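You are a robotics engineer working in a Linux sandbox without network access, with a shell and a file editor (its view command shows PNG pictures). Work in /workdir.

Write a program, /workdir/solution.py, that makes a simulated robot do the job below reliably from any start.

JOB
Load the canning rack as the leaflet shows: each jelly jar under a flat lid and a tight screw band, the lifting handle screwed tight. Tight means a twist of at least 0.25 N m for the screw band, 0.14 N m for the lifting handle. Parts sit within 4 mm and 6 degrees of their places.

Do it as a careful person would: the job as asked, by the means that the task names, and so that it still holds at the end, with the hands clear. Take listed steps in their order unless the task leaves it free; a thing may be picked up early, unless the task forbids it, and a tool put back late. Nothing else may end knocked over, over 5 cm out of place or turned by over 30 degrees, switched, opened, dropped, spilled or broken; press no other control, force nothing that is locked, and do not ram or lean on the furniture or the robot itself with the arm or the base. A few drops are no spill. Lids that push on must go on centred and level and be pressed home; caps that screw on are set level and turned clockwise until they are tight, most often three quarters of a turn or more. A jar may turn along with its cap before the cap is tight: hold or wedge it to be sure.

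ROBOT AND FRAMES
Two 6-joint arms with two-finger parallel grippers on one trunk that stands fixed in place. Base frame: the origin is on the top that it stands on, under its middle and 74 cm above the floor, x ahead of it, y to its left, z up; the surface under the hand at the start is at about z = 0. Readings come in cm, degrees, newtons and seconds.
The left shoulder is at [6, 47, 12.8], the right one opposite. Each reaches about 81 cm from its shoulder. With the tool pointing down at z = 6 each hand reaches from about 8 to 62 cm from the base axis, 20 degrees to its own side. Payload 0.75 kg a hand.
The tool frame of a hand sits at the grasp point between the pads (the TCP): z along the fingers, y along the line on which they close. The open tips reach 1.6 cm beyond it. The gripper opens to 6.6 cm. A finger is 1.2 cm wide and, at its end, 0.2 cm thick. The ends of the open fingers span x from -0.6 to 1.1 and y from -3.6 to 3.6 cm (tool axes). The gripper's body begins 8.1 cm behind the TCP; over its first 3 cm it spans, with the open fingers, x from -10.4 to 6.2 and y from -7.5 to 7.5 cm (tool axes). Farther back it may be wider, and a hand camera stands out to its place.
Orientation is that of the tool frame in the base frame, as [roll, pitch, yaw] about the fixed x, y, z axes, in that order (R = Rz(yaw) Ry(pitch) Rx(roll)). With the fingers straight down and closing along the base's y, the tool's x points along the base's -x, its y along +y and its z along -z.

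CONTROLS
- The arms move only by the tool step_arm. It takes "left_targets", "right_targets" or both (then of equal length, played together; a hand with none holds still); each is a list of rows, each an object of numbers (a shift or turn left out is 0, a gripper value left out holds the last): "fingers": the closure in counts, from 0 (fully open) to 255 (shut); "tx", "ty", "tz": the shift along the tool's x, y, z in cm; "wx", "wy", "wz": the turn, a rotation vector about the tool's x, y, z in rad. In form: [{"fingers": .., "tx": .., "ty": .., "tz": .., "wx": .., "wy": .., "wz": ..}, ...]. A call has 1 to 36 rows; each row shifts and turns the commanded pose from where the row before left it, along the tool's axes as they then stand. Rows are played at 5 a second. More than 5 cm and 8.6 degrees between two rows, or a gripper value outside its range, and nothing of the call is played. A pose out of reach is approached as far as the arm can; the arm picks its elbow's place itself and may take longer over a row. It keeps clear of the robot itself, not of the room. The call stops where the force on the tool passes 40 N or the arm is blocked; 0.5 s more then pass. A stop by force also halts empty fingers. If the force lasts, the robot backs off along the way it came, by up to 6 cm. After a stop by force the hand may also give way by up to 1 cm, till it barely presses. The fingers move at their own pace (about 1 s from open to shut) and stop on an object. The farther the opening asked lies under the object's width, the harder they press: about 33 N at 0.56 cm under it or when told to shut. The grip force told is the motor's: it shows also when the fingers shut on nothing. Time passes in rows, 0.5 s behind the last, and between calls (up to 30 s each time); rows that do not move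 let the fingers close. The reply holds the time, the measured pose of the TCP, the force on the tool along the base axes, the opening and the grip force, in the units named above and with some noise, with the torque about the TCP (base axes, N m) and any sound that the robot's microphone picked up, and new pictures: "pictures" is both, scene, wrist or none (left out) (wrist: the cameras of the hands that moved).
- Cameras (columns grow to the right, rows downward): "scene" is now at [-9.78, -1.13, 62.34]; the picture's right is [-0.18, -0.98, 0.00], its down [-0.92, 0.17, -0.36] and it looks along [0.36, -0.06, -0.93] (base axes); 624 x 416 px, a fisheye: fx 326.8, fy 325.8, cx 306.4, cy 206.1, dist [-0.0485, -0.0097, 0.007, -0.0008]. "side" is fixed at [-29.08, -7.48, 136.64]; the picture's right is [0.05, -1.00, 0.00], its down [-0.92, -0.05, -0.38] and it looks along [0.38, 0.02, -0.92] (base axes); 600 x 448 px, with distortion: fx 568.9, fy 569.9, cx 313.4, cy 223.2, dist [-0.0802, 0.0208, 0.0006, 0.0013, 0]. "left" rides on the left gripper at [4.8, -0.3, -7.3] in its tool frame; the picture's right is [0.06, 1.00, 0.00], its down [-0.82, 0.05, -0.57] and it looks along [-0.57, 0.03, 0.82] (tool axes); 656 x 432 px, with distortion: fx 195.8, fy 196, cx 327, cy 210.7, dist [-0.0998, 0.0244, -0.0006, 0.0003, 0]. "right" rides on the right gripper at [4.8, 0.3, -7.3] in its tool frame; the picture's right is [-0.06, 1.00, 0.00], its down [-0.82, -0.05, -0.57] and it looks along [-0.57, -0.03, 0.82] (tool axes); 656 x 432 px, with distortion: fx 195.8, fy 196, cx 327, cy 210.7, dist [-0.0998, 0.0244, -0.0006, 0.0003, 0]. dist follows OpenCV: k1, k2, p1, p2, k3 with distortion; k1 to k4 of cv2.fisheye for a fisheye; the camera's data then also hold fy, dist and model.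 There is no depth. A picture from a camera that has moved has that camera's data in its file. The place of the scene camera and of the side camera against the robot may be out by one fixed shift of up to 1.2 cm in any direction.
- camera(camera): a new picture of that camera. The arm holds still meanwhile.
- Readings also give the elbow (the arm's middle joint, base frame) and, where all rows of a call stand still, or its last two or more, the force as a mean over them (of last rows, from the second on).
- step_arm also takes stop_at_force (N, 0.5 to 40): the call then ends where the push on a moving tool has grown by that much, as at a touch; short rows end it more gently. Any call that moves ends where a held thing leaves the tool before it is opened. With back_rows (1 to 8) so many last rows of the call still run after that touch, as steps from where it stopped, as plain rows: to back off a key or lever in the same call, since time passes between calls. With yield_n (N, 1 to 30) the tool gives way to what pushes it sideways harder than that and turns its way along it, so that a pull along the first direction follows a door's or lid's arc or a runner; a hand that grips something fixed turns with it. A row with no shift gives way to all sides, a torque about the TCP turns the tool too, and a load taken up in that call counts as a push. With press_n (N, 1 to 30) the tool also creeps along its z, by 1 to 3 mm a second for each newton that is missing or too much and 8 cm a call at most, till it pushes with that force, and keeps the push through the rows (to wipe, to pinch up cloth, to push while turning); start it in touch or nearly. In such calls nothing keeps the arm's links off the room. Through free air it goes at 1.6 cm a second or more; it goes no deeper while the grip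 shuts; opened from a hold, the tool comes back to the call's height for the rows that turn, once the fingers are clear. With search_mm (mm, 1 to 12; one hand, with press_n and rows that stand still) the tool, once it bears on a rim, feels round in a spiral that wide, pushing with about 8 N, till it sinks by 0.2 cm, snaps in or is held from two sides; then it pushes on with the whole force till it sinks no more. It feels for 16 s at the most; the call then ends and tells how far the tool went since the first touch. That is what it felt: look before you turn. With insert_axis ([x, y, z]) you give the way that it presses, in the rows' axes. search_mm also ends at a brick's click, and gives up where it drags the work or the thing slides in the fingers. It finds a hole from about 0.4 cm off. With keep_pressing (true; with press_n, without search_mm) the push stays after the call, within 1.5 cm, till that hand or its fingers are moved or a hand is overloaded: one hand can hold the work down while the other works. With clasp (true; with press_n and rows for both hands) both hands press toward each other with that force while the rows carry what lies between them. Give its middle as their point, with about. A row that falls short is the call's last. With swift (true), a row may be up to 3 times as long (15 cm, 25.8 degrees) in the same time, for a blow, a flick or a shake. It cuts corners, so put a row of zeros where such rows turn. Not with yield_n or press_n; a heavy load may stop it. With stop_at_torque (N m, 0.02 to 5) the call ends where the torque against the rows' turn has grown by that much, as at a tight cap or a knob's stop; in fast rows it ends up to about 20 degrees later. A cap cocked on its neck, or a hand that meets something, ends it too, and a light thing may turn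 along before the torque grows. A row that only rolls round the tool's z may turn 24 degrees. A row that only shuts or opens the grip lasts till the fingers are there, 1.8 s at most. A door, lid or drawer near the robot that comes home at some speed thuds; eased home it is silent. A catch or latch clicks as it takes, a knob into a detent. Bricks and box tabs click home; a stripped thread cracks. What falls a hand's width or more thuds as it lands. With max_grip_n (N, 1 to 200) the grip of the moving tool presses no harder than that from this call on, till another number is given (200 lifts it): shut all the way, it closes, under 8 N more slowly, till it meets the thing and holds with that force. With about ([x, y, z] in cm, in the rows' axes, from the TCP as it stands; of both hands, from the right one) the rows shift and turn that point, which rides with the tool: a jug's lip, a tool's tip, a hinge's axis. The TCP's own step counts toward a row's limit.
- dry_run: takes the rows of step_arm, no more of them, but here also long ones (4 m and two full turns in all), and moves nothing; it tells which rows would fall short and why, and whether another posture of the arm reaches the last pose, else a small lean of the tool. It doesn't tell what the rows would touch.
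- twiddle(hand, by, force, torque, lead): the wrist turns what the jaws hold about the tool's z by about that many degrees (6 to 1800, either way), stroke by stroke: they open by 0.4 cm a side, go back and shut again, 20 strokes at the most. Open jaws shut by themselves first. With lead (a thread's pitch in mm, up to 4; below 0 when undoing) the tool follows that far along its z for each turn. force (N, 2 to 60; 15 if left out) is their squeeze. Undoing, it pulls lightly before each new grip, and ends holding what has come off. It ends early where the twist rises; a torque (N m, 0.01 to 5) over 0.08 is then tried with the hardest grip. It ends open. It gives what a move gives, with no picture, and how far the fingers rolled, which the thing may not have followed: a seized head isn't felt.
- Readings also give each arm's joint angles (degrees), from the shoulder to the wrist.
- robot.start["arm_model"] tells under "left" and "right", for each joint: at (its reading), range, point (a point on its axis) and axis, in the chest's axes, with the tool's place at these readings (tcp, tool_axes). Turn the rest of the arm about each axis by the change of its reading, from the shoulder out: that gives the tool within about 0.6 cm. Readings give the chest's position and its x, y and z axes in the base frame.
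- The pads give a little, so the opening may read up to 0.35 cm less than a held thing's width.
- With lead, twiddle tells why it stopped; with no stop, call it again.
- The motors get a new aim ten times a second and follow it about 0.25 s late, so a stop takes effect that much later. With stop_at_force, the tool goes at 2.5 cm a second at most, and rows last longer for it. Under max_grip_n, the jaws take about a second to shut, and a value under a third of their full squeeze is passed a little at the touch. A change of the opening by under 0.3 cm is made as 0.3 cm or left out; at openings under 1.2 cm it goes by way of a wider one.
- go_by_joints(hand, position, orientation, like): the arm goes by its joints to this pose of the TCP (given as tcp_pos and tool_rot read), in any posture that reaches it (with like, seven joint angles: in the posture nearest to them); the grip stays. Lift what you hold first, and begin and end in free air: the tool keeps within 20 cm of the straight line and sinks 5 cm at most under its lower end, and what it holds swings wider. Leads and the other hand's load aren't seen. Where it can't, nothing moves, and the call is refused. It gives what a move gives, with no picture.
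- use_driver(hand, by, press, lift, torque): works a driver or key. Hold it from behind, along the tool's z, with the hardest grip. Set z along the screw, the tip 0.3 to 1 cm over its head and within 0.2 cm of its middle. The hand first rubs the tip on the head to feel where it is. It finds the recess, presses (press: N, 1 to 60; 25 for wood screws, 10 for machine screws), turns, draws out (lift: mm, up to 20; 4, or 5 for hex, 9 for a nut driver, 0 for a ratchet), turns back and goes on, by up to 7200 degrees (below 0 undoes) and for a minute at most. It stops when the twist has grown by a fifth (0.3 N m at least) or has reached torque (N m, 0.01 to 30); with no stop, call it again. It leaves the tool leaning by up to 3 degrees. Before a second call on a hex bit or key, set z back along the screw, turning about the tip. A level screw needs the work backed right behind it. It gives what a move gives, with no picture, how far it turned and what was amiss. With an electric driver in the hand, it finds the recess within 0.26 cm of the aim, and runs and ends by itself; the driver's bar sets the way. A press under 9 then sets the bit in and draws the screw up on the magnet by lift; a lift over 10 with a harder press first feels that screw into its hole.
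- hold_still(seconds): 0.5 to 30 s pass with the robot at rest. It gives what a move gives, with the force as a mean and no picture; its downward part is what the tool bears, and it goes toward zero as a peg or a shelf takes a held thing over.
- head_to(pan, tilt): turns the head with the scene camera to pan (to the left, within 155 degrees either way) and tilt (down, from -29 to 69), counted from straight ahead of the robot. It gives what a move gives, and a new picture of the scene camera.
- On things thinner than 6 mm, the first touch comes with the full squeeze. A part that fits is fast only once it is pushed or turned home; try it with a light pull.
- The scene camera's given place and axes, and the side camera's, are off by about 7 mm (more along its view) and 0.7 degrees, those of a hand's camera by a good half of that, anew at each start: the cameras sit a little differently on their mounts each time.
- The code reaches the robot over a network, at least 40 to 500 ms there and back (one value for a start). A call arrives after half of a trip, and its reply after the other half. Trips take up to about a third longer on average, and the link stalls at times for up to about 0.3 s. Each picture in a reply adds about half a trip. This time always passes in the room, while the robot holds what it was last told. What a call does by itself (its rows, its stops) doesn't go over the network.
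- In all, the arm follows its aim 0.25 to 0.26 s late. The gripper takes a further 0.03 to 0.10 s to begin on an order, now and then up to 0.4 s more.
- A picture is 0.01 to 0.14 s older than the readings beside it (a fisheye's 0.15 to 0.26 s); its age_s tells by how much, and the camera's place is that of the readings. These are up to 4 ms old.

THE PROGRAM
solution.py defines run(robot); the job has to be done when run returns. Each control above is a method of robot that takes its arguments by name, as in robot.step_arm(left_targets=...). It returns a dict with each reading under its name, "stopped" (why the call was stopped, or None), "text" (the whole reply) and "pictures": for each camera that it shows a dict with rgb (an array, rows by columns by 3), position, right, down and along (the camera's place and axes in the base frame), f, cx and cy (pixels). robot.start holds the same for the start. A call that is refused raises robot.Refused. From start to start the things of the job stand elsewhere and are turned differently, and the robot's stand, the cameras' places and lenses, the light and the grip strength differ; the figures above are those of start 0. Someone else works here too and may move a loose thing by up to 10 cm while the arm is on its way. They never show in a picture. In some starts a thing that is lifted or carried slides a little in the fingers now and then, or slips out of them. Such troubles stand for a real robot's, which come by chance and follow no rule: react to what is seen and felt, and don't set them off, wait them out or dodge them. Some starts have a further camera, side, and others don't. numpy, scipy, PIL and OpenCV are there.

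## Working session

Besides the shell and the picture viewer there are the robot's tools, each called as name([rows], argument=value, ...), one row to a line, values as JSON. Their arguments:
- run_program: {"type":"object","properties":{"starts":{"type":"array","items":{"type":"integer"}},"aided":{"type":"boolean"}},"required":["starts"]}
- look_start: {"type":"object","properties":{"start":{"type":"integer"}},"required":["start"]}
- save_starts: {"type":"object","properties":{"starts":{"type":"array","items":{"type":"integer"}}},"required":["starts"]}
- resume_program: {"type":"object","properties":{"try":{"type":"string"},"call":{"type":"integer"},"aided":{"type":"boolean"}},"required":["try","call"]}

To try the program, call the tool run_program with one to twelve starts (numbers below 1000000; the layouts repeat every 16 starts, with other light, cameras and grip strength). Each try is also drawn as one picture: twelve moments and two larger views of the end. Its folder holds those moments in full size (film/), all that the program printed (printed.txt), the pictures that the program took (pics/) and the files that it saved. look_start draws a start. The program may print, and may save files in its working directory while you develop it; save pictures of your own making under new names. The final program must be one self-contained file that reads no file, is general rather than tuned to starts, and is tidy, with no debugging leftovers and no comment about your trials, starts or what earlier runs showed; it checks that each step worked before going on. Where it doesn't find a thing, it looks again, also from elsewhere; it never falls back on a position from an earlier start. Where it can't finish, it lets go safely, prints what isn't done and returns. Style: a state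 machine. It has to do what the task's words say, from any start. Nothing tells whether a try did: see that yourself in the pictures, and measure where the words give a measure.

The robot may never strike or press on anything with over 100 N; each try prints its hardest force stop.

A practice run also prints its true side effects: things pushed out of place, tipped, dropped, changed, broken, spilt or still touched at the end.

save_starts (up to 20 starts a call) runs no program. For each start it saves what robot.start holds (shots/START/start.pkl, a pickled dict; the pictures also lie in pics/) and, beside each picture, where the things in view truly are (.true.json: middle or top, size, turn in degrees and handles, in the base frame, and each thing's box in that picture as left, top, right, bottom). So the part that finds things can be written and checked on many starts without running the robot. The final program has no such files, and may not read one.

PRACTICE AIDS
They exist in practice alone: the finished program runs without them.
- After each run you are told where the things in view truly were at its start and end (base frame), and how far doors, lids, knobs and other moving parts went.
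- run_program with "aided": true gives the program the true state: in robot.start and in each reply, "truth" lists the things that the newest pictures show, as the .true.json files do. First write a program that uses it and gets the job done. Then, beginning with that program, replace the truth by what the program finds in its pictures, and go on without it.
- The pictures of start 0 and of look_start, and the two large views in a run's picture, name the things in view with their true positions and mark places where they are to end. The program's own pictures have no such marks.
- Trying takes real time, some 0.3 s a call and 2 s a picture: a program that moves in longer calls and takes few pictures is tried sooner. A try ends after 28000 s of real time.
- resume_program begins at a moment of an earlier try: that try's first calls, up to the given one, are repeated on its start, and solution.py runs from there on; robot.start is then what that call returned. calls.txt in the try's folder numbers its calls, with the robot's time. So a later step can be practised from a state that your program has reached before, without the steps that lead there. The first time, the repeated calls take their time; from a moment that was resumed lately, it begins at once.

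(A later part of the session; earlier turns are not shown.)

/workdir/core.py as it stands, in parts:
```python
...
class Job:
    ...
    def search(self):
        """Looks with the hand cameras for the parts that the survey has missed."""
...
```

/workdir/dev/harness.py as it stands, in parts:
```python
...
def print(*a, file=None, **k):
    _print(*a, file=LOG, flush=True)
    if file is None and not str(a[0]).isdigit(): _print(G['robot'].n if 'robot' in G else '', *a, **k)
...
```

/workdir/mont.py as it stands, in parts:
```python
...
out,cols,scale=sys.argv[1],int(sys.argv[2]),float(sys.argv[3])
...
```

View /workdir/runs/029_start312/film.png

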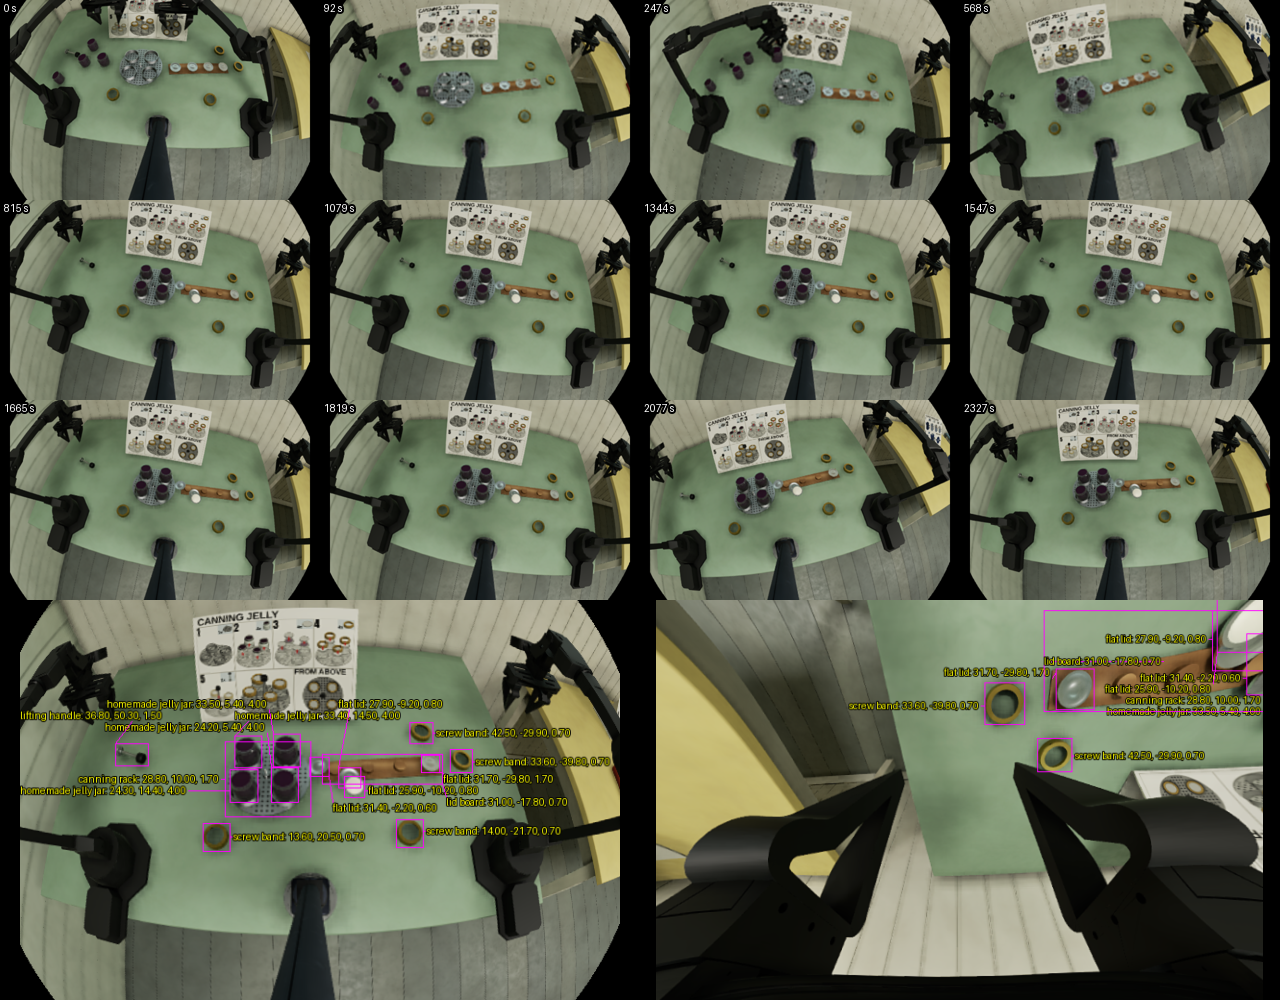

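View /workdir/runs/029_start313/film.png

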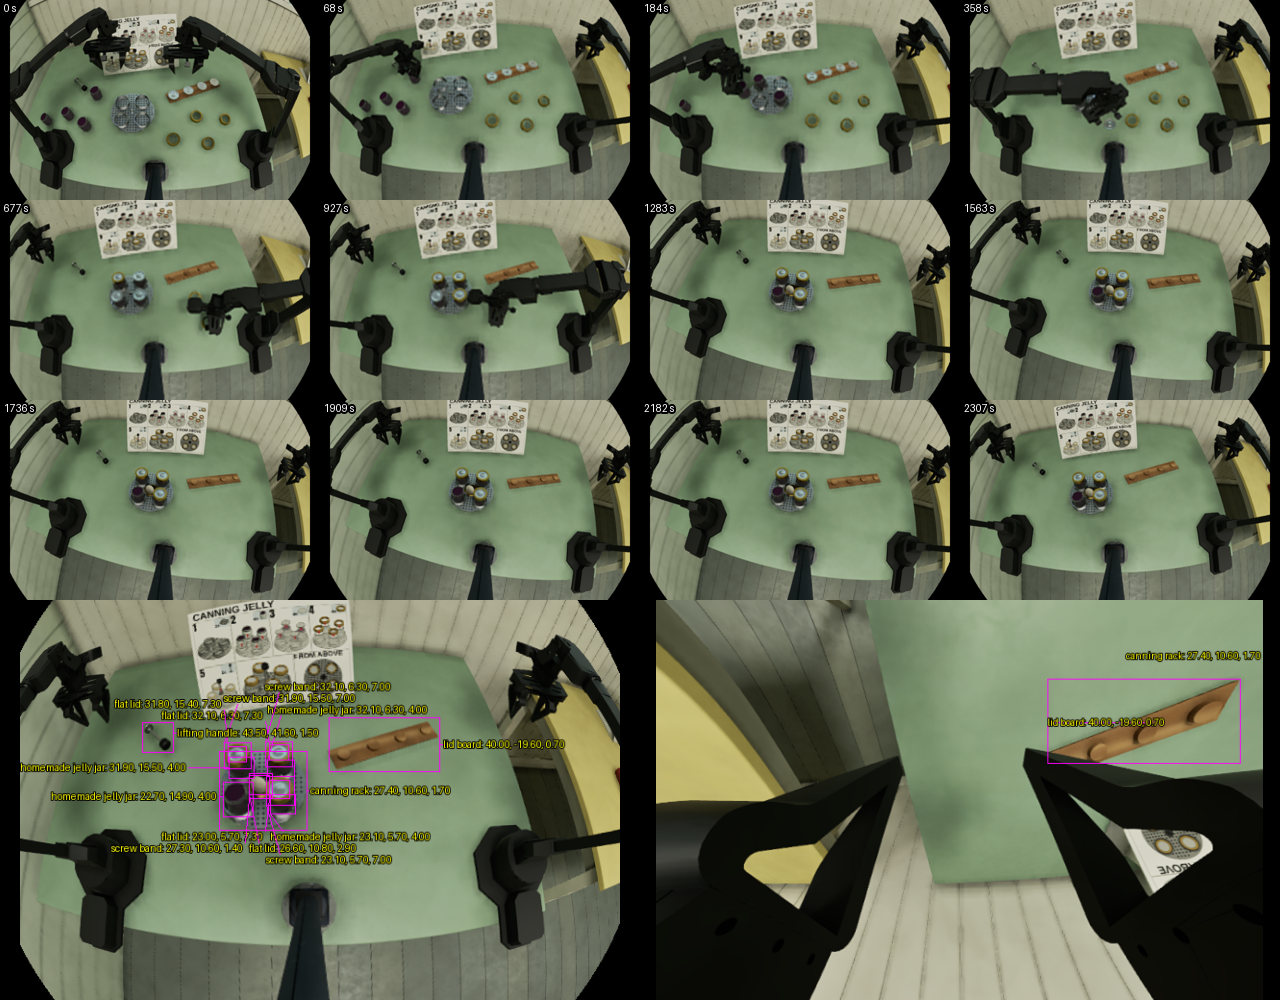

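```bash
cd /workdir; for d in runs/027_* runs/028_start206 runs/029_*; do echo $d $(stat -c '%y' $d/solution.py | cut -c6-19) $(stat -c '%y' $d/pics/000_left.png | cut -c6-19) $(ls -t $d/pics | head -1 | xargs -I{} stat -c '%y' $d/pics/{} | cut -c6-19) $(stat -c '%y' $d/film.png | cut -c6-19) $(ls $d/pics | wc -l); done; cat mont.py; awk '$2>560 && $2<830' runs/029_start312/calls.txt | awk '{printf "%s:%s:%s ", $1,$2,substr($4,1,4)}'; echo; cat runs/029_start312/pics/006_left.json
```

```text
runs/027_start205 12-31 20:32:24 01-01 00:00:00 01-01 00:00:00 01-01 00:00:00 192
runs/027_start212 12-31 20:32:06 01-01 00:00:00 01-01 00:00:00 01-01 00:00:00 288
runs/027_start214 12-31 20:32:06 01-01 00:00:00 01-01 00:00:00 01-01 00:00:00 212
runs/027_start215 12-31 20:32:04 01-01 00:00:00 01-01 00:00:00 01-01 00:00:00 200
runs/027_start301 12-31 20:32:24 01-01 00:00:00 01-01 00:00:00 01-01 00:00:00 192
runs/027_start303 12-31 20:32:06 01-01 00:00:00 01-01 00:00:00 01-01 00:00:00 204
runs/028_start206 12-31 21:54:15 01-01 00:00:00 01-01 00:00:00 01-01 00:00:00 36
runs/029_start308 12-31 21:58:19 01-01 00:00:00 01-01 00:00:00 01-01 00:00:00 720
runs/029_start309 12-31 21:58:21 01-01 00:00:00 01-01 00:00:00 01-01 00:00:00 258
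runs/029_start310 12-31 21:58:21 01-01 00:00:00 01-01 00:00:00 01-01 00:00:00 212
runs/029_start311 12-31 21:58:37 01-01 00:00:00 01-01 00:00:00 01-01 00:00:00 204
runs/029_start312 12-31 21:58:37 01-01 00:00:00 01-01 00:00:00 01-01 00:00:00 772
runs/029_start313 12-31 21:58:20 01-01 00:00:00 01-01 00:00:00 01-01 00:00:00 634
import sys, cv2, numpy as np
# usage: mont.py out cols scale files...
out,cols,scale=sys.argv[1],int(sys.argv[2]),float(sys.argv[3])
ims=[]
for f in sys.argv[4:]:
    crop=None
    if '@' in f:
        f,c=f.split('@'); crop=[int(v) for v in c.split(',')]
    im=cv2.imread(f)
    if crop: im=im[crop[1]:crop[3],crop[0]:crop[2]]
    im=cv2.resize(im,None,fx=scale,fy=scale,interpolation=cv2.INTER_CUBIC if scale>1 else cv2.INTER_AREA)
    cv2.putText(im,f.split('/')[-1][:-4],(4,14),0,0.45,(0,255,255),1)
    ims.append(im)
h=max(i.shape[0] for i in ims); w=max(i.shape[1] for i in ims)
rows=(len(ims)+cols-1)//cols
M=np.zeros((rows*h,cols*w,3),np.uint8)
for k,i in enumerate(ims):
    M[k//cols*h:k//cols*h+i.shape[0],k%cols*w:k%cols*w+i.shape[1]]=i
cv2.imwrite(out,M)
282:560.8:step 283:562.1:step 284:563.3:step 285:564.5:step 286:565.8:step 287:567.1:step 288:568.3:step 289:569.5:step 290:571.4:step 291:573.0:step 292:574.9:step 293:580.9:step 294:581.9:step 295:584.5:step 296:585.6:step 297:586.8:step 298:588.1:step 299:589.4:step 300:590.6:step 301:592.0:step 302:593.2:step 303:594.5:step 304:595.7:step 305:597.1:step 306:598.4:step 307:599.7:step 308:600.9:step 309:602.1:step 310:603.4:step 311:604.5:step 312:606.0:step 313:607.8:step 314:609.4:step 315:610.4:step 316:615.6:step 317:619.6:step 318:620.8:step 319:623.8:step 320:624.9:step 321:627.0:step 322:628.3:step 323:629.5:step 324:630.6:step 325:633.1:step 326:634.5:step 327:636.2:step 328:639.9:step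 329:640.9:step 330:642.0:step 331:643.1:step 332:645.1:step 333:646.9:step 334:648.1:step 335:653.9:step 336:655.4:head 337:662.5:step 338:663.6:step 339:666.4:step 340:667.4:step 341:670.2:step 342:671.3:step 343:674.2:step 344:675.2:step 345:678.1:step 346:679.2:step 347:682.0:step 348:683.1:step 349:690.2:step 350:691.3:step 351:692.6:step 352:698.7:step 353:699.7:step 354:701.7:step 355:702.8:step 356:704.0:step 357:705.8:step 358:706.9:step 359:708.4:step 360:709.4:step 361:717.1:step 362:718.2:step 363:723.2:step 364:731.4:step 365:739.1:step 366:740.5:step 367:742.9:step 368:744.1:step 369:745.5:step 370:746.8:step 371:748.0:step 372:749.4:step 373:750.7:step 374:751.9:step 375:753.2:step 376:754.5:step 377:755.8:step 378:757.1:step 379:758.2:step 380:764.2:step 381:765.3:step 382:766.3:step 383:767.6:step 384:769.5:step 385:771.2:step 386:773.2:step 387:776.9:step 388:778.4:head 389:784.2:step 390:785.3:step 391:788.1:step 392:789.1:step 393:792.0:step 394:793.0:step 395:795.9:step 396:797.0:step 397:799.6:step 398:800.6:step 399:803.5:step 400:804.5:step 401:808.3:step 402:813.9:step 403:815.2:head 404:821.5:step 405:822.5:step 
{"position": [26.52, 17.55, 23.96], "right": [0.7784, 0.6273, 0.0278], "down": [0.5838, -0.7394, 0.3355], "along": [0.2309, -0.2449, -0.9416], "f": 195.8, "cx": 327.0, "cy": 210.7, "fy": 196.0, "dist": [-0.0998, 0.0244, -0.0006, 0.0003, 0], "model": "radial", "age_s": 0.103}
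```

```bash
cd /workdir; P=runs/029_start312/pics; ls $P | grep png | awk -F_ '$1>=290 && $1<=392' | tr '\n' ' '; echo; P=runs/029_start313/pics; ls $P | grep png | awk -F_ '$1>=540 && $1<=700' | tr '\n' ' '; echo; awk '$2>880 && $2<1130' runs/029_start313/calls.txt | awk '{printf "%s:%s:%s ", $1,$2,substr($4,1,4)}'
```

```text
305_scene.png 307_left.png 309_left.png 311_left.png 314_left.png 317_left.png 319_left.png 321_left.png 323_left.png 338_left.png 340_left.png 360_left.png 363_right.png 365_right.png 382_scene.png 384_right.png 386_right.png 388_right.png 390_right.png 392_right.png 
545_left.png 547_left.png 585_left.png 588_right.png 590_right.png 601_right.png 618_left.png 620_left.png 629_left.png 631_left.png 660_scene.png 662_left.png 665_left.png 667_left.png 674_scene.png 676_left.png 678_left.png 680_left.png 682_left.png 684_left.png 686_left.png 688_left.png 690_left.png 692_left.png 694_left.png 696_left.png 698_left.png 
524:881.3:step 525:882.2:step 526:883.5:step 527:885.1:step 528:886.0:step 529:892.5:step 530:893.4:step 531:897.4:step 532:899.8:step 533:900.8:step 534:903.0:step 535:904.0:step 536:905.5:step 537:906.6:step 538:907.7:step 539:908.9:step 540:910.0:step 541:911.0:step 542:912.8:step 543:914.2:step 544:916.3:step 545:919.9:step 546:920.9:step 547:922.2:step 548:923.3:step 549:924.5:step 550:925.6:step 551:926.7:step 552:927.8:step 553:929.0:step 554:930.2:step 555:931.3:step 556:932.2:step 557:933.6:step 558:935.0:step 559:936.8:step 560:940.7:step 561:945.5:step 562:946.4:step 563:948.8:step 564:949.8:step 565:951.2:step 566:952.4:step 567:953.6:step 568:954.6:step 569:956.5:step 570:957.8:step 571:959.8:step 572:965.4:step 573:966.4:step 574:968.8:step 575:969.7:step 576:971.3:step 577:972.6:step 578:973.8:step 579:975.0:step 580:976.1:step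 581:977.2:step 582:978.4:step 583:980.0:step 584:982.2:step 585:984.3:step 586:986.5:step 587:987.4:step 588:988.7:step 589:989.9:step 590:991.0:step 591:992.2:step 592:993.3:step 593:994.2:step 594:997.5:step 595:998.5:step 596:1000.0:step 597:1001.0:step 598:1001.9:step 599:1002.9:step 600:1004.2:step 601:1005.8:step 602:1011.4:step 603:1012.8:head 604:1020.1:step 605:1021.0:step 606:1029.2:step 607:1031.4:step 608:1032.4:step 609:1034.6:step 610:1035.6:step 611:1037.0:step 612:1038.0:step 613:1038.9:step 614:1040.0:step 615:1041.6:step 616:1047.3:step 617:1048.8:head 618:1056.2:step 619:1057.2:step 620:1059.8:step 621:1060.8:step 622:1063.5:step 623:1064.4:step 624:1067.1:step 625:1068.0:step 626:1070.8:step 627:1071.7:step 628:1074.3:step 629:1075.3:step 630:1082.3:step 631:1083.3:step 632:1085.9:step 633:1086.9:step 634:1089.6:step 635:1090.5:step 636:1093.2:step 637:1094.1:step 638:1096.8:step 639:1097.7:step 640:1100.4:step 641:1101.3:step 642:1107.7:step 643:1108.7:step 644:1111.4:step 645:1112.3:step 646:1115.0:step 647:1116.0:step 648:1118.7:step 649:1119.6:step 650:1122.3:step 651:1123.3:step 652:1125.9:step 653:1126.8:step 
```

```bash
cd /workdir; P=runs/029_start313/pics; python3 mont.py /tmp/m1.png 3 0.9 $P/618_left.png $P/620_left.png $P/629_left.png $P/631_left.png $P/662_left.png $P/665_left.png; P=runs/029_start312/pics; python3 mont.py /tmp/m2.png 3 0.9 $P/363_right.png $P/365_right.png $P/382_scene.png $P/384_right.png $P/388_right.png $P/392_right.png; ls $P | grep png | awk -F_ '$1>=392 && $1<=480' | tr '\n' ' '
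```

```text
392_right.png 394_right.png 397_right.png 400_right.png 402_right.png 405_right.png 407_right.png 409_right.png 416_right.png 437_scene.png 439_right.png 441_right.png 443_right.png 445_right.png 447_right.png 449_right.png 452_scene.png 454_right.png 456_right.png 458_right.png 461_right.png 463_right.png 465_right.png 467_right.png 469_right.png 471_right.png 474_right.png 476_right.png 478_right.png 
```

View /tmp/m1.png

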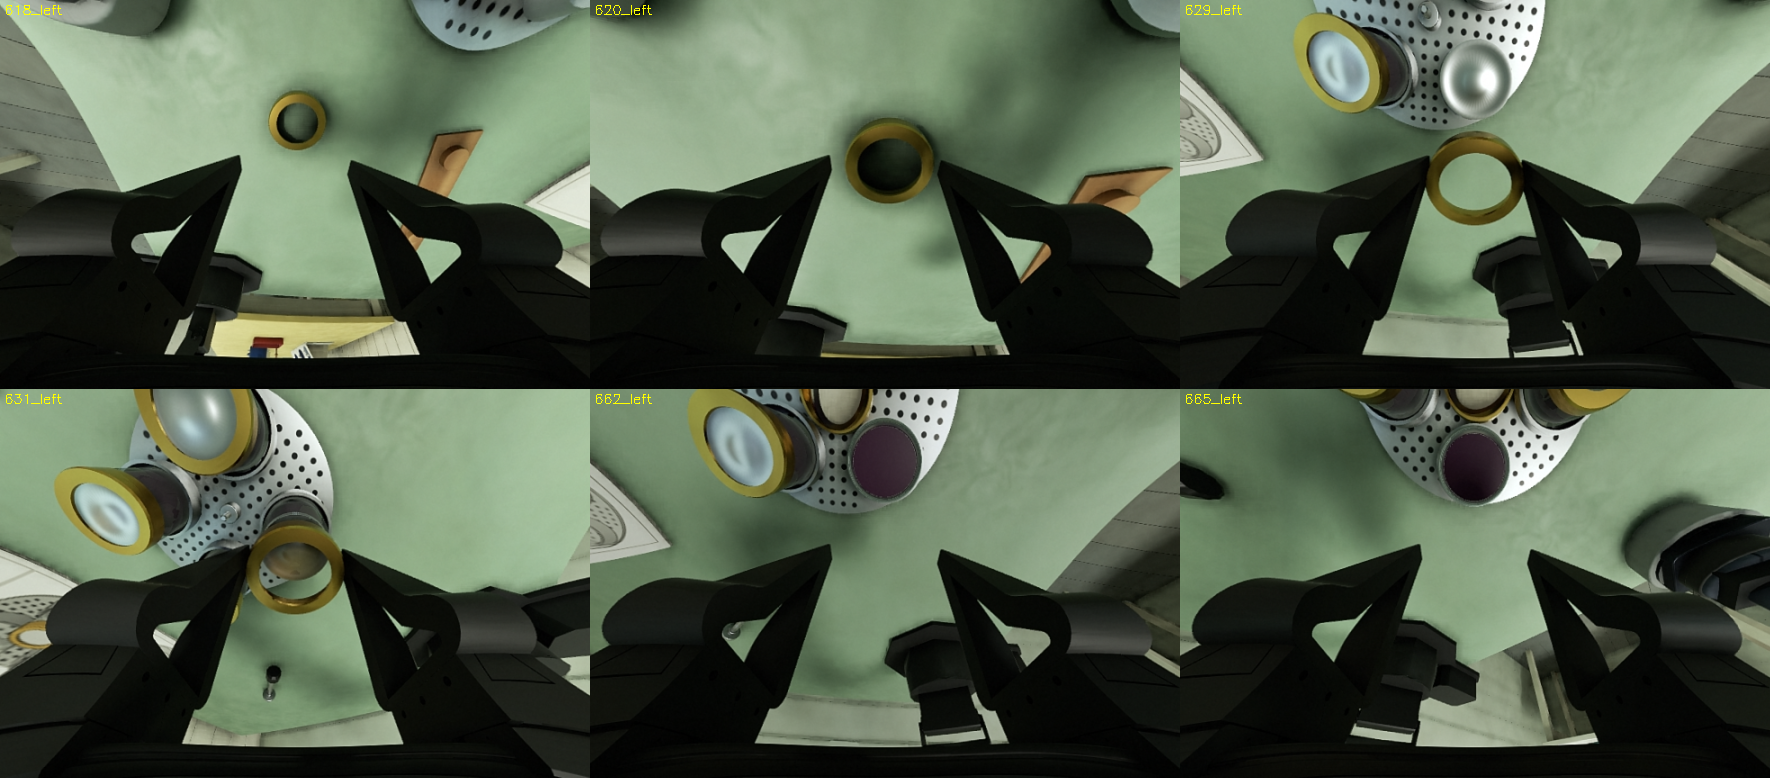

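View /tmp/m2.png

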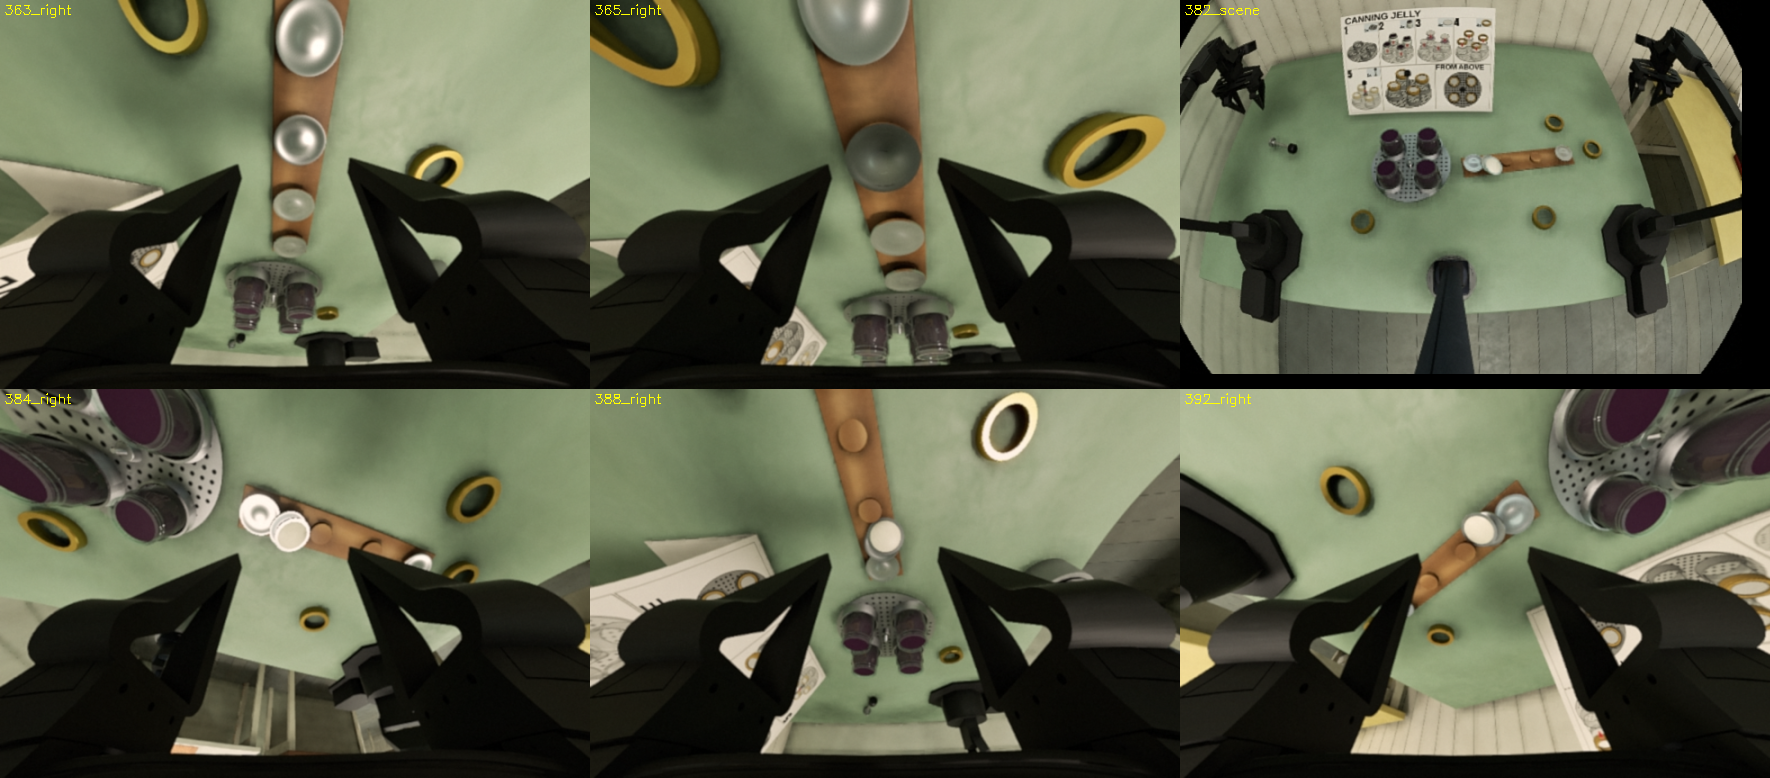

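```bash
cd /workdir; grep -n "def measure_held" -A48 src/c_vision.py; grep -n "def edge_score\|def fit_edges\|def shifted\|def measure\b\|def measure(" src/c_vision.py; P=runs/029_start313/pics; ls $P | grep png | awk -F_ '$1>=400 && $1<=640' | tr '\n' ' '; cat dev/st.py; sed -n 225,293p src/a_geometry.py
```

```text
300:def measure_held(view, load, p, R):
301-    """A part in the fingers of a hand at pose (p, R), in the tool frame; as it was unless it clearly slid."""
302-    none, steps = np.zeros(3), np.arange(-0.8, 0.81, 0.1)
303-    freedoms = [(R[:, 0], none, steps), (R[:, 1] / 5, none, [0])]
304-    if load.kind is not LID:
305-        freedoms += [(R[:, 2], none, steps[::2]), (none, R[:, 1] / 5, steps[::2]), (none, R[:, 0] / 50, [0])]
306-    found = confirmed(view, fit_outline([view], load.carried(p, R), freedoms))
307-    if found is None:
308-        return load
309-    found = found.relative(p, R)
310-    tilted = load.kind is HANDLE or load.kind is JAR and found.axis @ load.axis < np.cos(3 * DEG)
311-    axis = unit(found.axis * [1, 0, 1]) if tilted else load.axis
312-    shift = found.p + found.axis * load.kind.height - load.p - axis * load.kind.height
313-    return Thing(load.kind, load.p + shift * [1, 0, 1] * ((np.abs(shift) > 0.17) | tilted), axis)
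314-
315-
316-# ---------------------------------------------------------------- a part that lies anyhow
317-
318-def directions(count):
319-    """Directions spread evenly over the sphere, from straight up to straight down."""
320-    z, turn = np.linspace(1, -1, count), np.arange(count) * np.pi * (3 - np.sqrt(5))
321-    return np.c_[np.sqrt(1 - z * z) * np.cos(turn), np.sqrt(1 - z * z) * np.sin(turn), z]
322-
323-
324-def gather(views, kind, points, tangents):
325-    """What several views show at points in space: a layer of edges along each tangent, and one of a kind's colour."""
326-    layers, count = np.full((len(tangents) + 1, *points.shape[:2]), 0.3, np.float32), 1
327-    layers[-1] = 0.5
328-    for view in views:
329-        dx, dy = view.colours.slopes
330-        xx, xy, yy = (cv2.GaussianBlur((a * b).sum(axis=2), (0, 0), 1.0) for a, b in ((dx, dx), (dx, dy), (dy, dy)))
331-        uv, shown = view.project(points), view.in_sight(points)
332-        even, odd = view.sample(xx - yy, uv), view.sample(2 * xy, uv)
333-        turn, strength = np.arctan2(odd, even) / 2, np.tanh(np.hypot(even, odd) ** 0.5 / 0.03) * shown
334-        across = np.stack([np.cos(turn), np.sin(turn)], -1)
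335-        normals = np.stack([((view.project(points + step) - uv) * across).sum(axis=2) for step in 0.01 * np.eye(3)], -1)
336-        normals = unit(normals + 1e-9).astype(np.float32)
337-        for layer, tangent in zip(layers, tangents.astype(np.float32)):
338-            layer += strength * np.maximum(1 - 6 * (normals @ tangent) ** 2, 0)
339-        layers[-1] += view.sample(view.colours.of[kind] * (view.colours.plain if kind is LID else 1), uv) * shown
340-        count = count + shown
341-    layers /= count.astype(np.float32)
342-    return layers
343-
344-
345-def rough_poses(views, kind, centre):
346-    """The poses round centre in which the edges and the colour of a kind suit the views best."""
347-    step, size, tangents = 0.3, np.array([50, 50, 36]), directions(120)[:60]
348-    margin, origin = int(np.hypot(kind.radius, kind.height / 2) / step) + 2, at_height(centre, 0) - step * size * [0.5, 0.5, 0]
272:def shifted(view, thing, spread, free_height=False):
282:def measure(view, thing, spread=1.0):
400_left.png 402_left.png 440_left.png 443_right.png 445_right.png 456_right.png 458_right.png 500_left.png 503_right.png 505_right.png 516_right.png 530_left.png 532_left.png 545_left.png 547_left.png 585_left.png 588_right.png 590_right.png 601_right.png 618_left.png 620_left.png 629_left.png 631_left.png # exec this, then job = load('022_start114', 402)
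import pickle, sys, os
os.makedirs('/tmp/w', exist_ok=True); os.chdir('/tmp/w')
exec(open('/workdir/core.py').read()); exec(open('/workdir/dev/log.py').read()); exec(open('/workdir/dev/harness.py').read())
def load(run, n):
    L = readlog('/workdir/runs/' + run); o = [x[2] for x in L if x[3] == n and x[2] and 'left_tcp_pos' in x[2]][-1]
    class R_:
        start = o; truth = o.get('truth'); Refused = RuntimeError
    r = G['robot'] = R_(); G['L'] = L
    job = G['job'] = restore(r, f'/workdir/runs/{run}/state_{n}.pkl'); return job
def at(n, arm): arm.read([x[2] for x in G['L'] if x[3] == n and x[2] and 'left_tcp_pos' in x[2]][-1])
def truth(n): return [x[2] for x in G['L'] if x[3] <= n and x[2] and x[2].get('truth')][-1]['truth']
print = _print
        return Colours(self.rgb)

    def pixels(self, local):
        z = np.maximum(local[..., 2], 1e-2)
        x, y, k = local[..., 0] / z, local[..., 1] / z, self.dist
        r2 = x * x + y * y
        if self.fisheye:
            r = np.sqrt(r2) + 1e-12
            t = np.arctan(r)
            scale = t * (1 + t ** 2 * (k[0] + t ** 2 * (k[1] + t ** 2 * (k[2] + t ** 2 * k[3])))) / r
            u, v = x * scale, y * scale
        else:
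            r2 = np.minimum(r2, 9.0)
            scale = 1 + r2 * (k[0] + r2 * (k[1] + r2 * k[4]))
            u = x * scale + 2 * k[2] * x * y + k[3] * (r2 + 2 * x * x)
            v = y * scale + k[2] * (r2 + 2 * y * y) + 2 * k[3] * x * y
        return np.stack([self.K[0, 0] * u + self.K[0, 2], self.K[1, 1] * v + self.K[1, 2]], -1)

    def project(self, points):
        return self.pixels((np.asarray(points, float) - self.p) @ self.R)

    @staticmethod
    def sample(image, uv, outside=0):
        uv = np.clip(uv, -1e4, 1e4).astype(np.float32)
        grid = uv if uv.ndim == 3 else uv[None]
        values = cv2.remap(image, grid[..., 0], grid[..., 1], cv2.INTER_LINEAR,
                           borderMode=cv2.BORDER_CONSTANT, borderValue=outside)
        return values if uv.ndim == 3 else values[0]

    def sees(self, uv):
        return self.sample(self.blind, uv, outside=1) < 0.05

    def in_sight(self, points):
        """Which points are in the picture and not behind one of its screens, upright cylinders (x, y, radius, top)."""
        clear, rays = self.sees(self.project(points)), self.p - points
        for x, y, radius, top in self.screens:
            offset = [x, y] - points[..., :2]
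            nearest = (offset * rays[..., :2]).sum(axis=-1) / ((rays[..., :2] ** 2).sum(axis=-1) + 1e-9)
            along = np.clip(nearest, 0, (top - points[..., 2]) / rays[..., 2])
            clear &= (points[..., 2] > top) | (np.linalg.norm(offset - along[..., None] * rays[..., :2], axis=-1) > radius)
        return clear

    def hide(self, points):
        """Marks what a convex body with these corners covers as blind."""
        points = points[unit(points - self.p) @ self.R[:, 2] > 0.15]
        if len(points) > 2:
            cv2.fillConvexPoly(self.blind, cv2.convexHull(np.clip(self.project(points), -3000, 3000).astype(np.int32)), 1.0)

    def shows(self, thing):
        around = thing.middle + thing.kind.radius * np.array([[1, 0, 0], [-1, 0, 0], [0, 1, 0], [0, -1, 0]])
        return bool(np.all(self.sees(self.project(around))))


class Plan:
    """A view redrawn from above on the level plane through centre."""

    def __init__(self, view, centre, half, step):
        half = np.broadcast_to(half, 2)
        self.view, self.step, self.z = view, step, centre[2]
        self.origin = np.array(centre[:2]) - half
        x, y = np.meshgrid(*(self.origin[k] + np.arange(0, 2 * half[k], step) for k in (0, 1)), indexing="ij")
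        self.xy = np.stack([x, y], -1)
        self.uv = view.project(np.dstack([x, y, np.full_like(x, self.z)]))
        self.seen = view.sees(self.uv)

    def draw(self, image):
        return self.view.sample(image, self.uv)

    def point(self, index):
```

```bash
cd /workdir; sed -n 150,300p src/c_vision.py
```

```text
def distinct(things):
    """The clearest of parts that are found in the same place."""
    kept = []
    for thing in sorted(things, key=lambda thing: -thing.score):
        if all(gap(thing.middle, other.middle) > 3.5 for other in kept):
            kept.append(thing)
    return kept


# ---------------------------------------------------------------- measuring a part

def contour(thing, eye):
    """Points on the edges that a part shows to an eye, and the directions of those edges."""
    frame = turn_onto(UP, thing.axis)
    eye = frame.T @ (eye - thing.p)
    solids, arcs = TIPPED_JAR if thing.kind is JAR and lean(thing.axis) > 50 * DEG else PROFILES[thing.kind]
    distance, facing_eye = np.hypot(*eye[:2]), heading_of(eye)
    points, directions = [], []

    def circle(radius, z, side=0):
        angles = np.arange(0, 2 * np.pi, 0.28 / radius)
        angles = angles[side * (distance * np.cos(angles - facing_eye) - radius) >= 0]
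        points.extend(radius * towards(a) + z * UP for a in angles)
        directions.extend(towards(a + np.pi / 2) for a in angles)

    for radius, low, high in solids:
        circle(radius, low, 1 if eye[2] > low else -1)
        circle(radius, high, -1 if eye[2] > high else 1)
        for side in (-1, 1) if distance > radius else ():
            edge = radius * towards(facing_eye + side * np.arccos(radius / distance))
            heights = np.arange(low + 0.2, high, min(0.3 * np.linalg.norm(eye - [0, 0, high]) / distance, 2))
            points.extend(edge + z * UP for z in heights)
            directions.extend(UP for _ in heights)
    for arc in arcs:
        circle(*arc)
    points, directions = np.array(points), np.array(directions)
    if len(solids) > 1:
        rays = points[:, None] + unit(eye - points)[:, None] * np.outer([1, -1], np.geomspace(0.1, 12, 30)).reshape(-1, 1)
        off_axis, z = np.hypot(rays[..., 0], rays[..., 1]), rays[..., 2]
        shown = ~np.any([(off_axis < radius - 0.02) & (z > low) & (z < high) for radius, low, high in solids], axis=(0, 2))
        points, directions = (points[shown], directions[shown]) if shown.any() else (points, directions)
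    return thing.p + points @ frame.T, directions @ frame.T


class Outline:
    """The edges of a part as a view should show them."""

    def __init__(self, view, thing):
        self.view, (self.points, directions) = view, contour(thing, view.p)
        self.uv, self.shown = view.project(self.points), view.in_sight(self.points)
        self.normals = unit(view.project(self.points + 0.01 * directions) - self.uv) @ np.array([[0, 1], [-1, 0]])

    def support(self, uv):
        """How clearly the picture has edges that run the same way at these pixels."""
        view, nx, ny = self.view, self.normals[:, :1], self.normals[:, 1:]
        dx, dy = (view.sample(slope, uv) for slope in view.colours.slopes)
        excess = np.linalg.norm(dx * nx + dy * ny, axis=2) - 1.5 * np.linalg.norm(dx * ny - dy * nx, axis=2)
        return np.tanh(np.maximum(excess, 0) / 0.025) * view.sees(uv) * self.shown

    def closeness(self):
        """For each point, how exactly it lies on an edge."""
        offset = strongest_edges(self.view, self.view.colours.sharp, self.uv, self.normals, 3, signed=False)[0]
        return self.support(self.uv[None] + self.normals * offset[:, None])[0] * np.exp(-(offset / 1.0) ** 2)

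    def pull(self, reach):
        """A function that tells how far the points, once moved, lie from the edges within reach."""
        offset, strength = strongest_edges(self.view, self.view.colours.sharp, self.uv, self.normals, reach, signed=False)
        weight = np.tanh(strength / 0.025) * self.shown
        return lambda move: weight * (((self.view.project(move(self.points)) - self.uv) * self.normals).sum(axis=1) - offset)


def fit_outline(views, thing, freedoms):
    """Moves a part till its edges lie on those of the pictures, and scores how many of them do.

    Each freedom is a shift, a turn about the part's middle, and the amounts of it to try first.
    """
    shifts, turns = (np.array([freedom[k] for freedom in freedoms], float) for k in (0, 1))

    def mover(x):
        return lambda points: points + x @ shifts + (points - thing.middle) @ (from_vector(x @ turns) - np.eye(3)).T

    def posed(x):
        return Thing(thing.kind, mover(x)(thing.p), from_vector(x @ turns) @ thing.axis)

    trials, merits = np.stack(np.meshgrid(*(freedom[2] for freedom in freedoms)), -1).reshape(-1, 1, len(freedoms)), 0
    for outline in (Outline(view, thing) for view in views):
        points = outline.points + trials @ shifts + np.cross(trials @ turns, outline.points - thing.middle)
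        merits = merits + outline.support(outline.view.project(points)).sum(axis=1)
    thing = posed(trials[np.argmax(merits), 0])
    for reach in (3, 2, 1.5):
        pulls = [Outline(view, thing).pull(reach) for view in views]
        thing = posed(least_squares(lambda x: np.concatenate([x] + [pull(mover(x)) for pull in pulls]),
                                    np.zeros(len(freedoms)), loss="cauchy", f_scale=0.6).x)
    outlines, aside = [Outline(view, thing) for view in views], np.array([-1.0, 0.0, 1.0])[:, None, None]
    near = sum(outline.support(outline.uv + outline.normals * aside).max(axis=0).sum() for outline in outlines)
    shown = np.concatenate([outline.shown for outline in outlines])
    thing.score, thing.looks = near / max(shown.sum(), 0.6 * len(shown)), len(views)
    return thing


def rings_on(thing, rings):
    """Points on rings (radius, height) round the axis of a part."""
    return thing.p + np.concatenate([radius * CIRCLE + z * UP for radius, z in rings]) @ turn_onto(UP, thing.axis).T


def mean_at(points, views, image_of):
    """The mean of an image of each view's colours over those of some points that the view shows."""
    shown = [view.sample(image_of(view.colours), view.project(points))[view.in_sight(points)] for view in views]
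    return np.concatenate(shown).sum() / max(sum(map(len, shown)), 6)


def colour_share(views, thing):
    return mean_at(rings_on(thing, COLOURED[thing.kind]), views, lambda colours: colours.of[thing.kind])


def confirmed(view, thing, least=0.6):
    """The fitted part if enough of its edges are there and, for a lid or a band, its colour; else None."""
    coloured = thing.kind in (JAR, HANDLE) or colour_share([view], thing) > LEAST_COLOUR[thing.kind]
    return thing if thing.score > least and coloured else None


def shifted(view, thing, spread, free_height=False):
    """A part moved on its level, or also along the line of sight, onto the edges of a picture."""
    none, steps = np.zeros(3), np.arange(-spread, spread + 0.01, 0.1)
    freedoms = [([1, 0, 0], none, steps), ([0, 1, 0], none, steps)]
    if free_height:
        ray = view.p - thing.p - thing.axis * thing.kind.height
        freedoms.append((ray / ray[2], none, [-0.6, -0.3, 0, 0.3, 0.6]))
    return fit_outline([view], thing, freedoms)


def measure(view, thing, spread=1.0):
    """A part in the rack, placed exactly by its edges; None if it isn't there."""
    return confirmed(view, shifted(view, thing, spread, free_height=thing.kind in SCREWED), LEAST_IN_RACK[thing.kind])


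def locate(view, thing):
    """Measures a loose part; a lid is taken to rest at the height that suits its size and the wood round it."""
    def suits(lid):
        wood = view.sample(view.colours.wood, view.project(lid.p + (LID.radius + 0.5) * CIRCLE))
        return lid.score + 0.15 * ((wood.mean() > 0.12) == (lid.p[2] > 0))

    if thing.kind is not LID:
        return confirmed(view, shifted(view, thing, 2.0))
    ray = thing.p - view.p
    lids = (confirmed(view, shifted(view, Thing(LID, thing.p + ray * (z - thing.p[2]) / ray[2]), 2.0)) for z in LID_RESTS)
    return max(filter(None, lids), key=suits, default=None)


def measure_held(view, load, p, R):
```

```bash
cd /workdir; cat dev/data.py; cat > /tmp/h1.py <<'E'
import glob,re,collections,numpy as np
for d in sorted(glob.glob('/workdir/runs/02[0-7]_*/verbose.txt')):
    kind=None;out=[]
    for l in open(d):
        m=re.match(r'\d+ t=\d+ (\w+) \S+ (\S+)',l)
        if m: kind=m.group(2); st=m.group(1)
        m=re.search(r'(\d+) held (unseen|shift \[[^\]]*\]).* err (\[[^\]]*\]) tilt (\S+)/([\d.]+)',l)
        if m and kind in('band','lid') and (float(m.group(5))>5 or m.group(2)=='unseen'): out.append('%s %s n%s %s %s tilt %s/%s'%(kind,st,m.group(1),m.group(2),m.group(3),m.group(4),m.group(5)))
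    if out: print(d.split('/')[-2],*out,sep='\n     ')
E
python3 /tmp/h1.py | cut -c1-140 | head -70; P=runs/029_start313/pics; python3 mont.py /tmp/m1.png 4 2.2 $(for f in 545_left 547_left 601_right 629_left 631_left 516_right 456_right 458_right; do echo $P/$f.png@240,120,420,270; done)
```

```text
import sys, os, glob, json, pickle
sys.path.insert(0,'/workdir')
exec(open('/workdir/core.py').read()); exec(open('/workdir/dev/log.py').read())
NAMES = {'homemade jelly jar': JAR, 'flat lid': LID, 'screw band': BAND, 'lifting handle': HANDLE}
KIND = {k.name: k for k in (JAR, LID, BAND, HANDLE)}
def records(d):
    """one dict per picture taken in a run"""
    L = readlog(d); files = sorted(glob.glob(d + '/pics/*.png'), key=lambda f: (int(os.path.basename(f).split('_')[0]), f))
    files = [f for f in files if not os.path.basename(f).startswith('000_')]
    out = []; i = 0; x = None
    for name, k, o, n in L[1:]:
        if name == 'view':
            out[-1].update(k); x = k['x']; continue
        if name == 'placed':
            out[-1].update(k); x = k['x']; continue
        if o and o.get('pictures'):
            for cam, pic in o['pictures'].items():
                f = files[i]; i += 1
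                assert f.endswith(cam + '.png'), (f, cam, n)
                out.append(dict(file=f, cam=cam, pic=pic, truth=o.get('truth'), n=n, run=d, tag='scene' if cam == 'scene' else None, x=x))
    return out
def view_of(r):
    pic = dict(r['pic'], rgb=cv2.imread(r['file'])[..., ::-1]); v = View(pic)
    if 'p' in r:
        v.p, v.R = r['p'], r['R']; p, R = r['mount']
        for solid in finger_solids(r['opening']):
            corners = np.clip(v.pixels((solid - p) @ R), -3000, 3000).astype(np.int32)
            cv2.fillConvexPoly(v.blind, cv2.convexHull(corners), 1.0)
    v.truth = r['truth']; return v
def all_records(pattern='/workdir/runs/018_*'):
    return [r for d in sorted(glob.glob(pattern)) for r in records(d)]
if __name__ == '__main__':
    from collections import Counter
    R = all_records(); print(len(R)); print(Counter((r['tag'], r.get('state'), r.get('load') and r['load'][0]) for r in R))
    print(R[0]['truth'][:3]); print([t['name'] for t in R[0]['truth']])
022_start115
     band put_in_rack n583 shift [0. 0. 0.] [ 0.07  0.06 -0.09] tilt 0.8/8.0
024_start200
     lid put_in_rack n602 shift [0. 0. 0.] [ 0.09 -0.34 -0.17] tilt 9.5/9.0
024_start205
     lid put_in_rack n236 shift [0. 0. 0.] [-0.59  0.44 -0.16] tilt 7.4/7.0
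     band put_in_rack n448 shift [0. 0. 0.] [-0.65  0.33  0.02] tilt 8.5/9.0
025_start205
     lid put_in_rack n233 shift [0. 0. 0.] [-0.62  0.45 -0.03] tilt 7.4/7.0
     band put_in_rack n434 shift [0. 0. 0.] [-0.63  0.32  0.02] tilt 8.5/9.0
027_start205
     lid put_in_rack n233 shift [0. 0. 0.] [-0.6   0.4  -0.01] tilt 7.2/7.0
     band put_in_rack n328 shift [0. 0. 0.] [-0.57  0.33  0.08] tilt 7.7/8.0
027_start301
     lid put_in_rack n243 shift [0. 0. 0.] [-0.59  0.47  0.03] tilt 7.2/7.0
     band put_in_rack n378 shift [0. 0. 0.] [-0.62  0.3  -0.02] tilt 8.9/9.0
```

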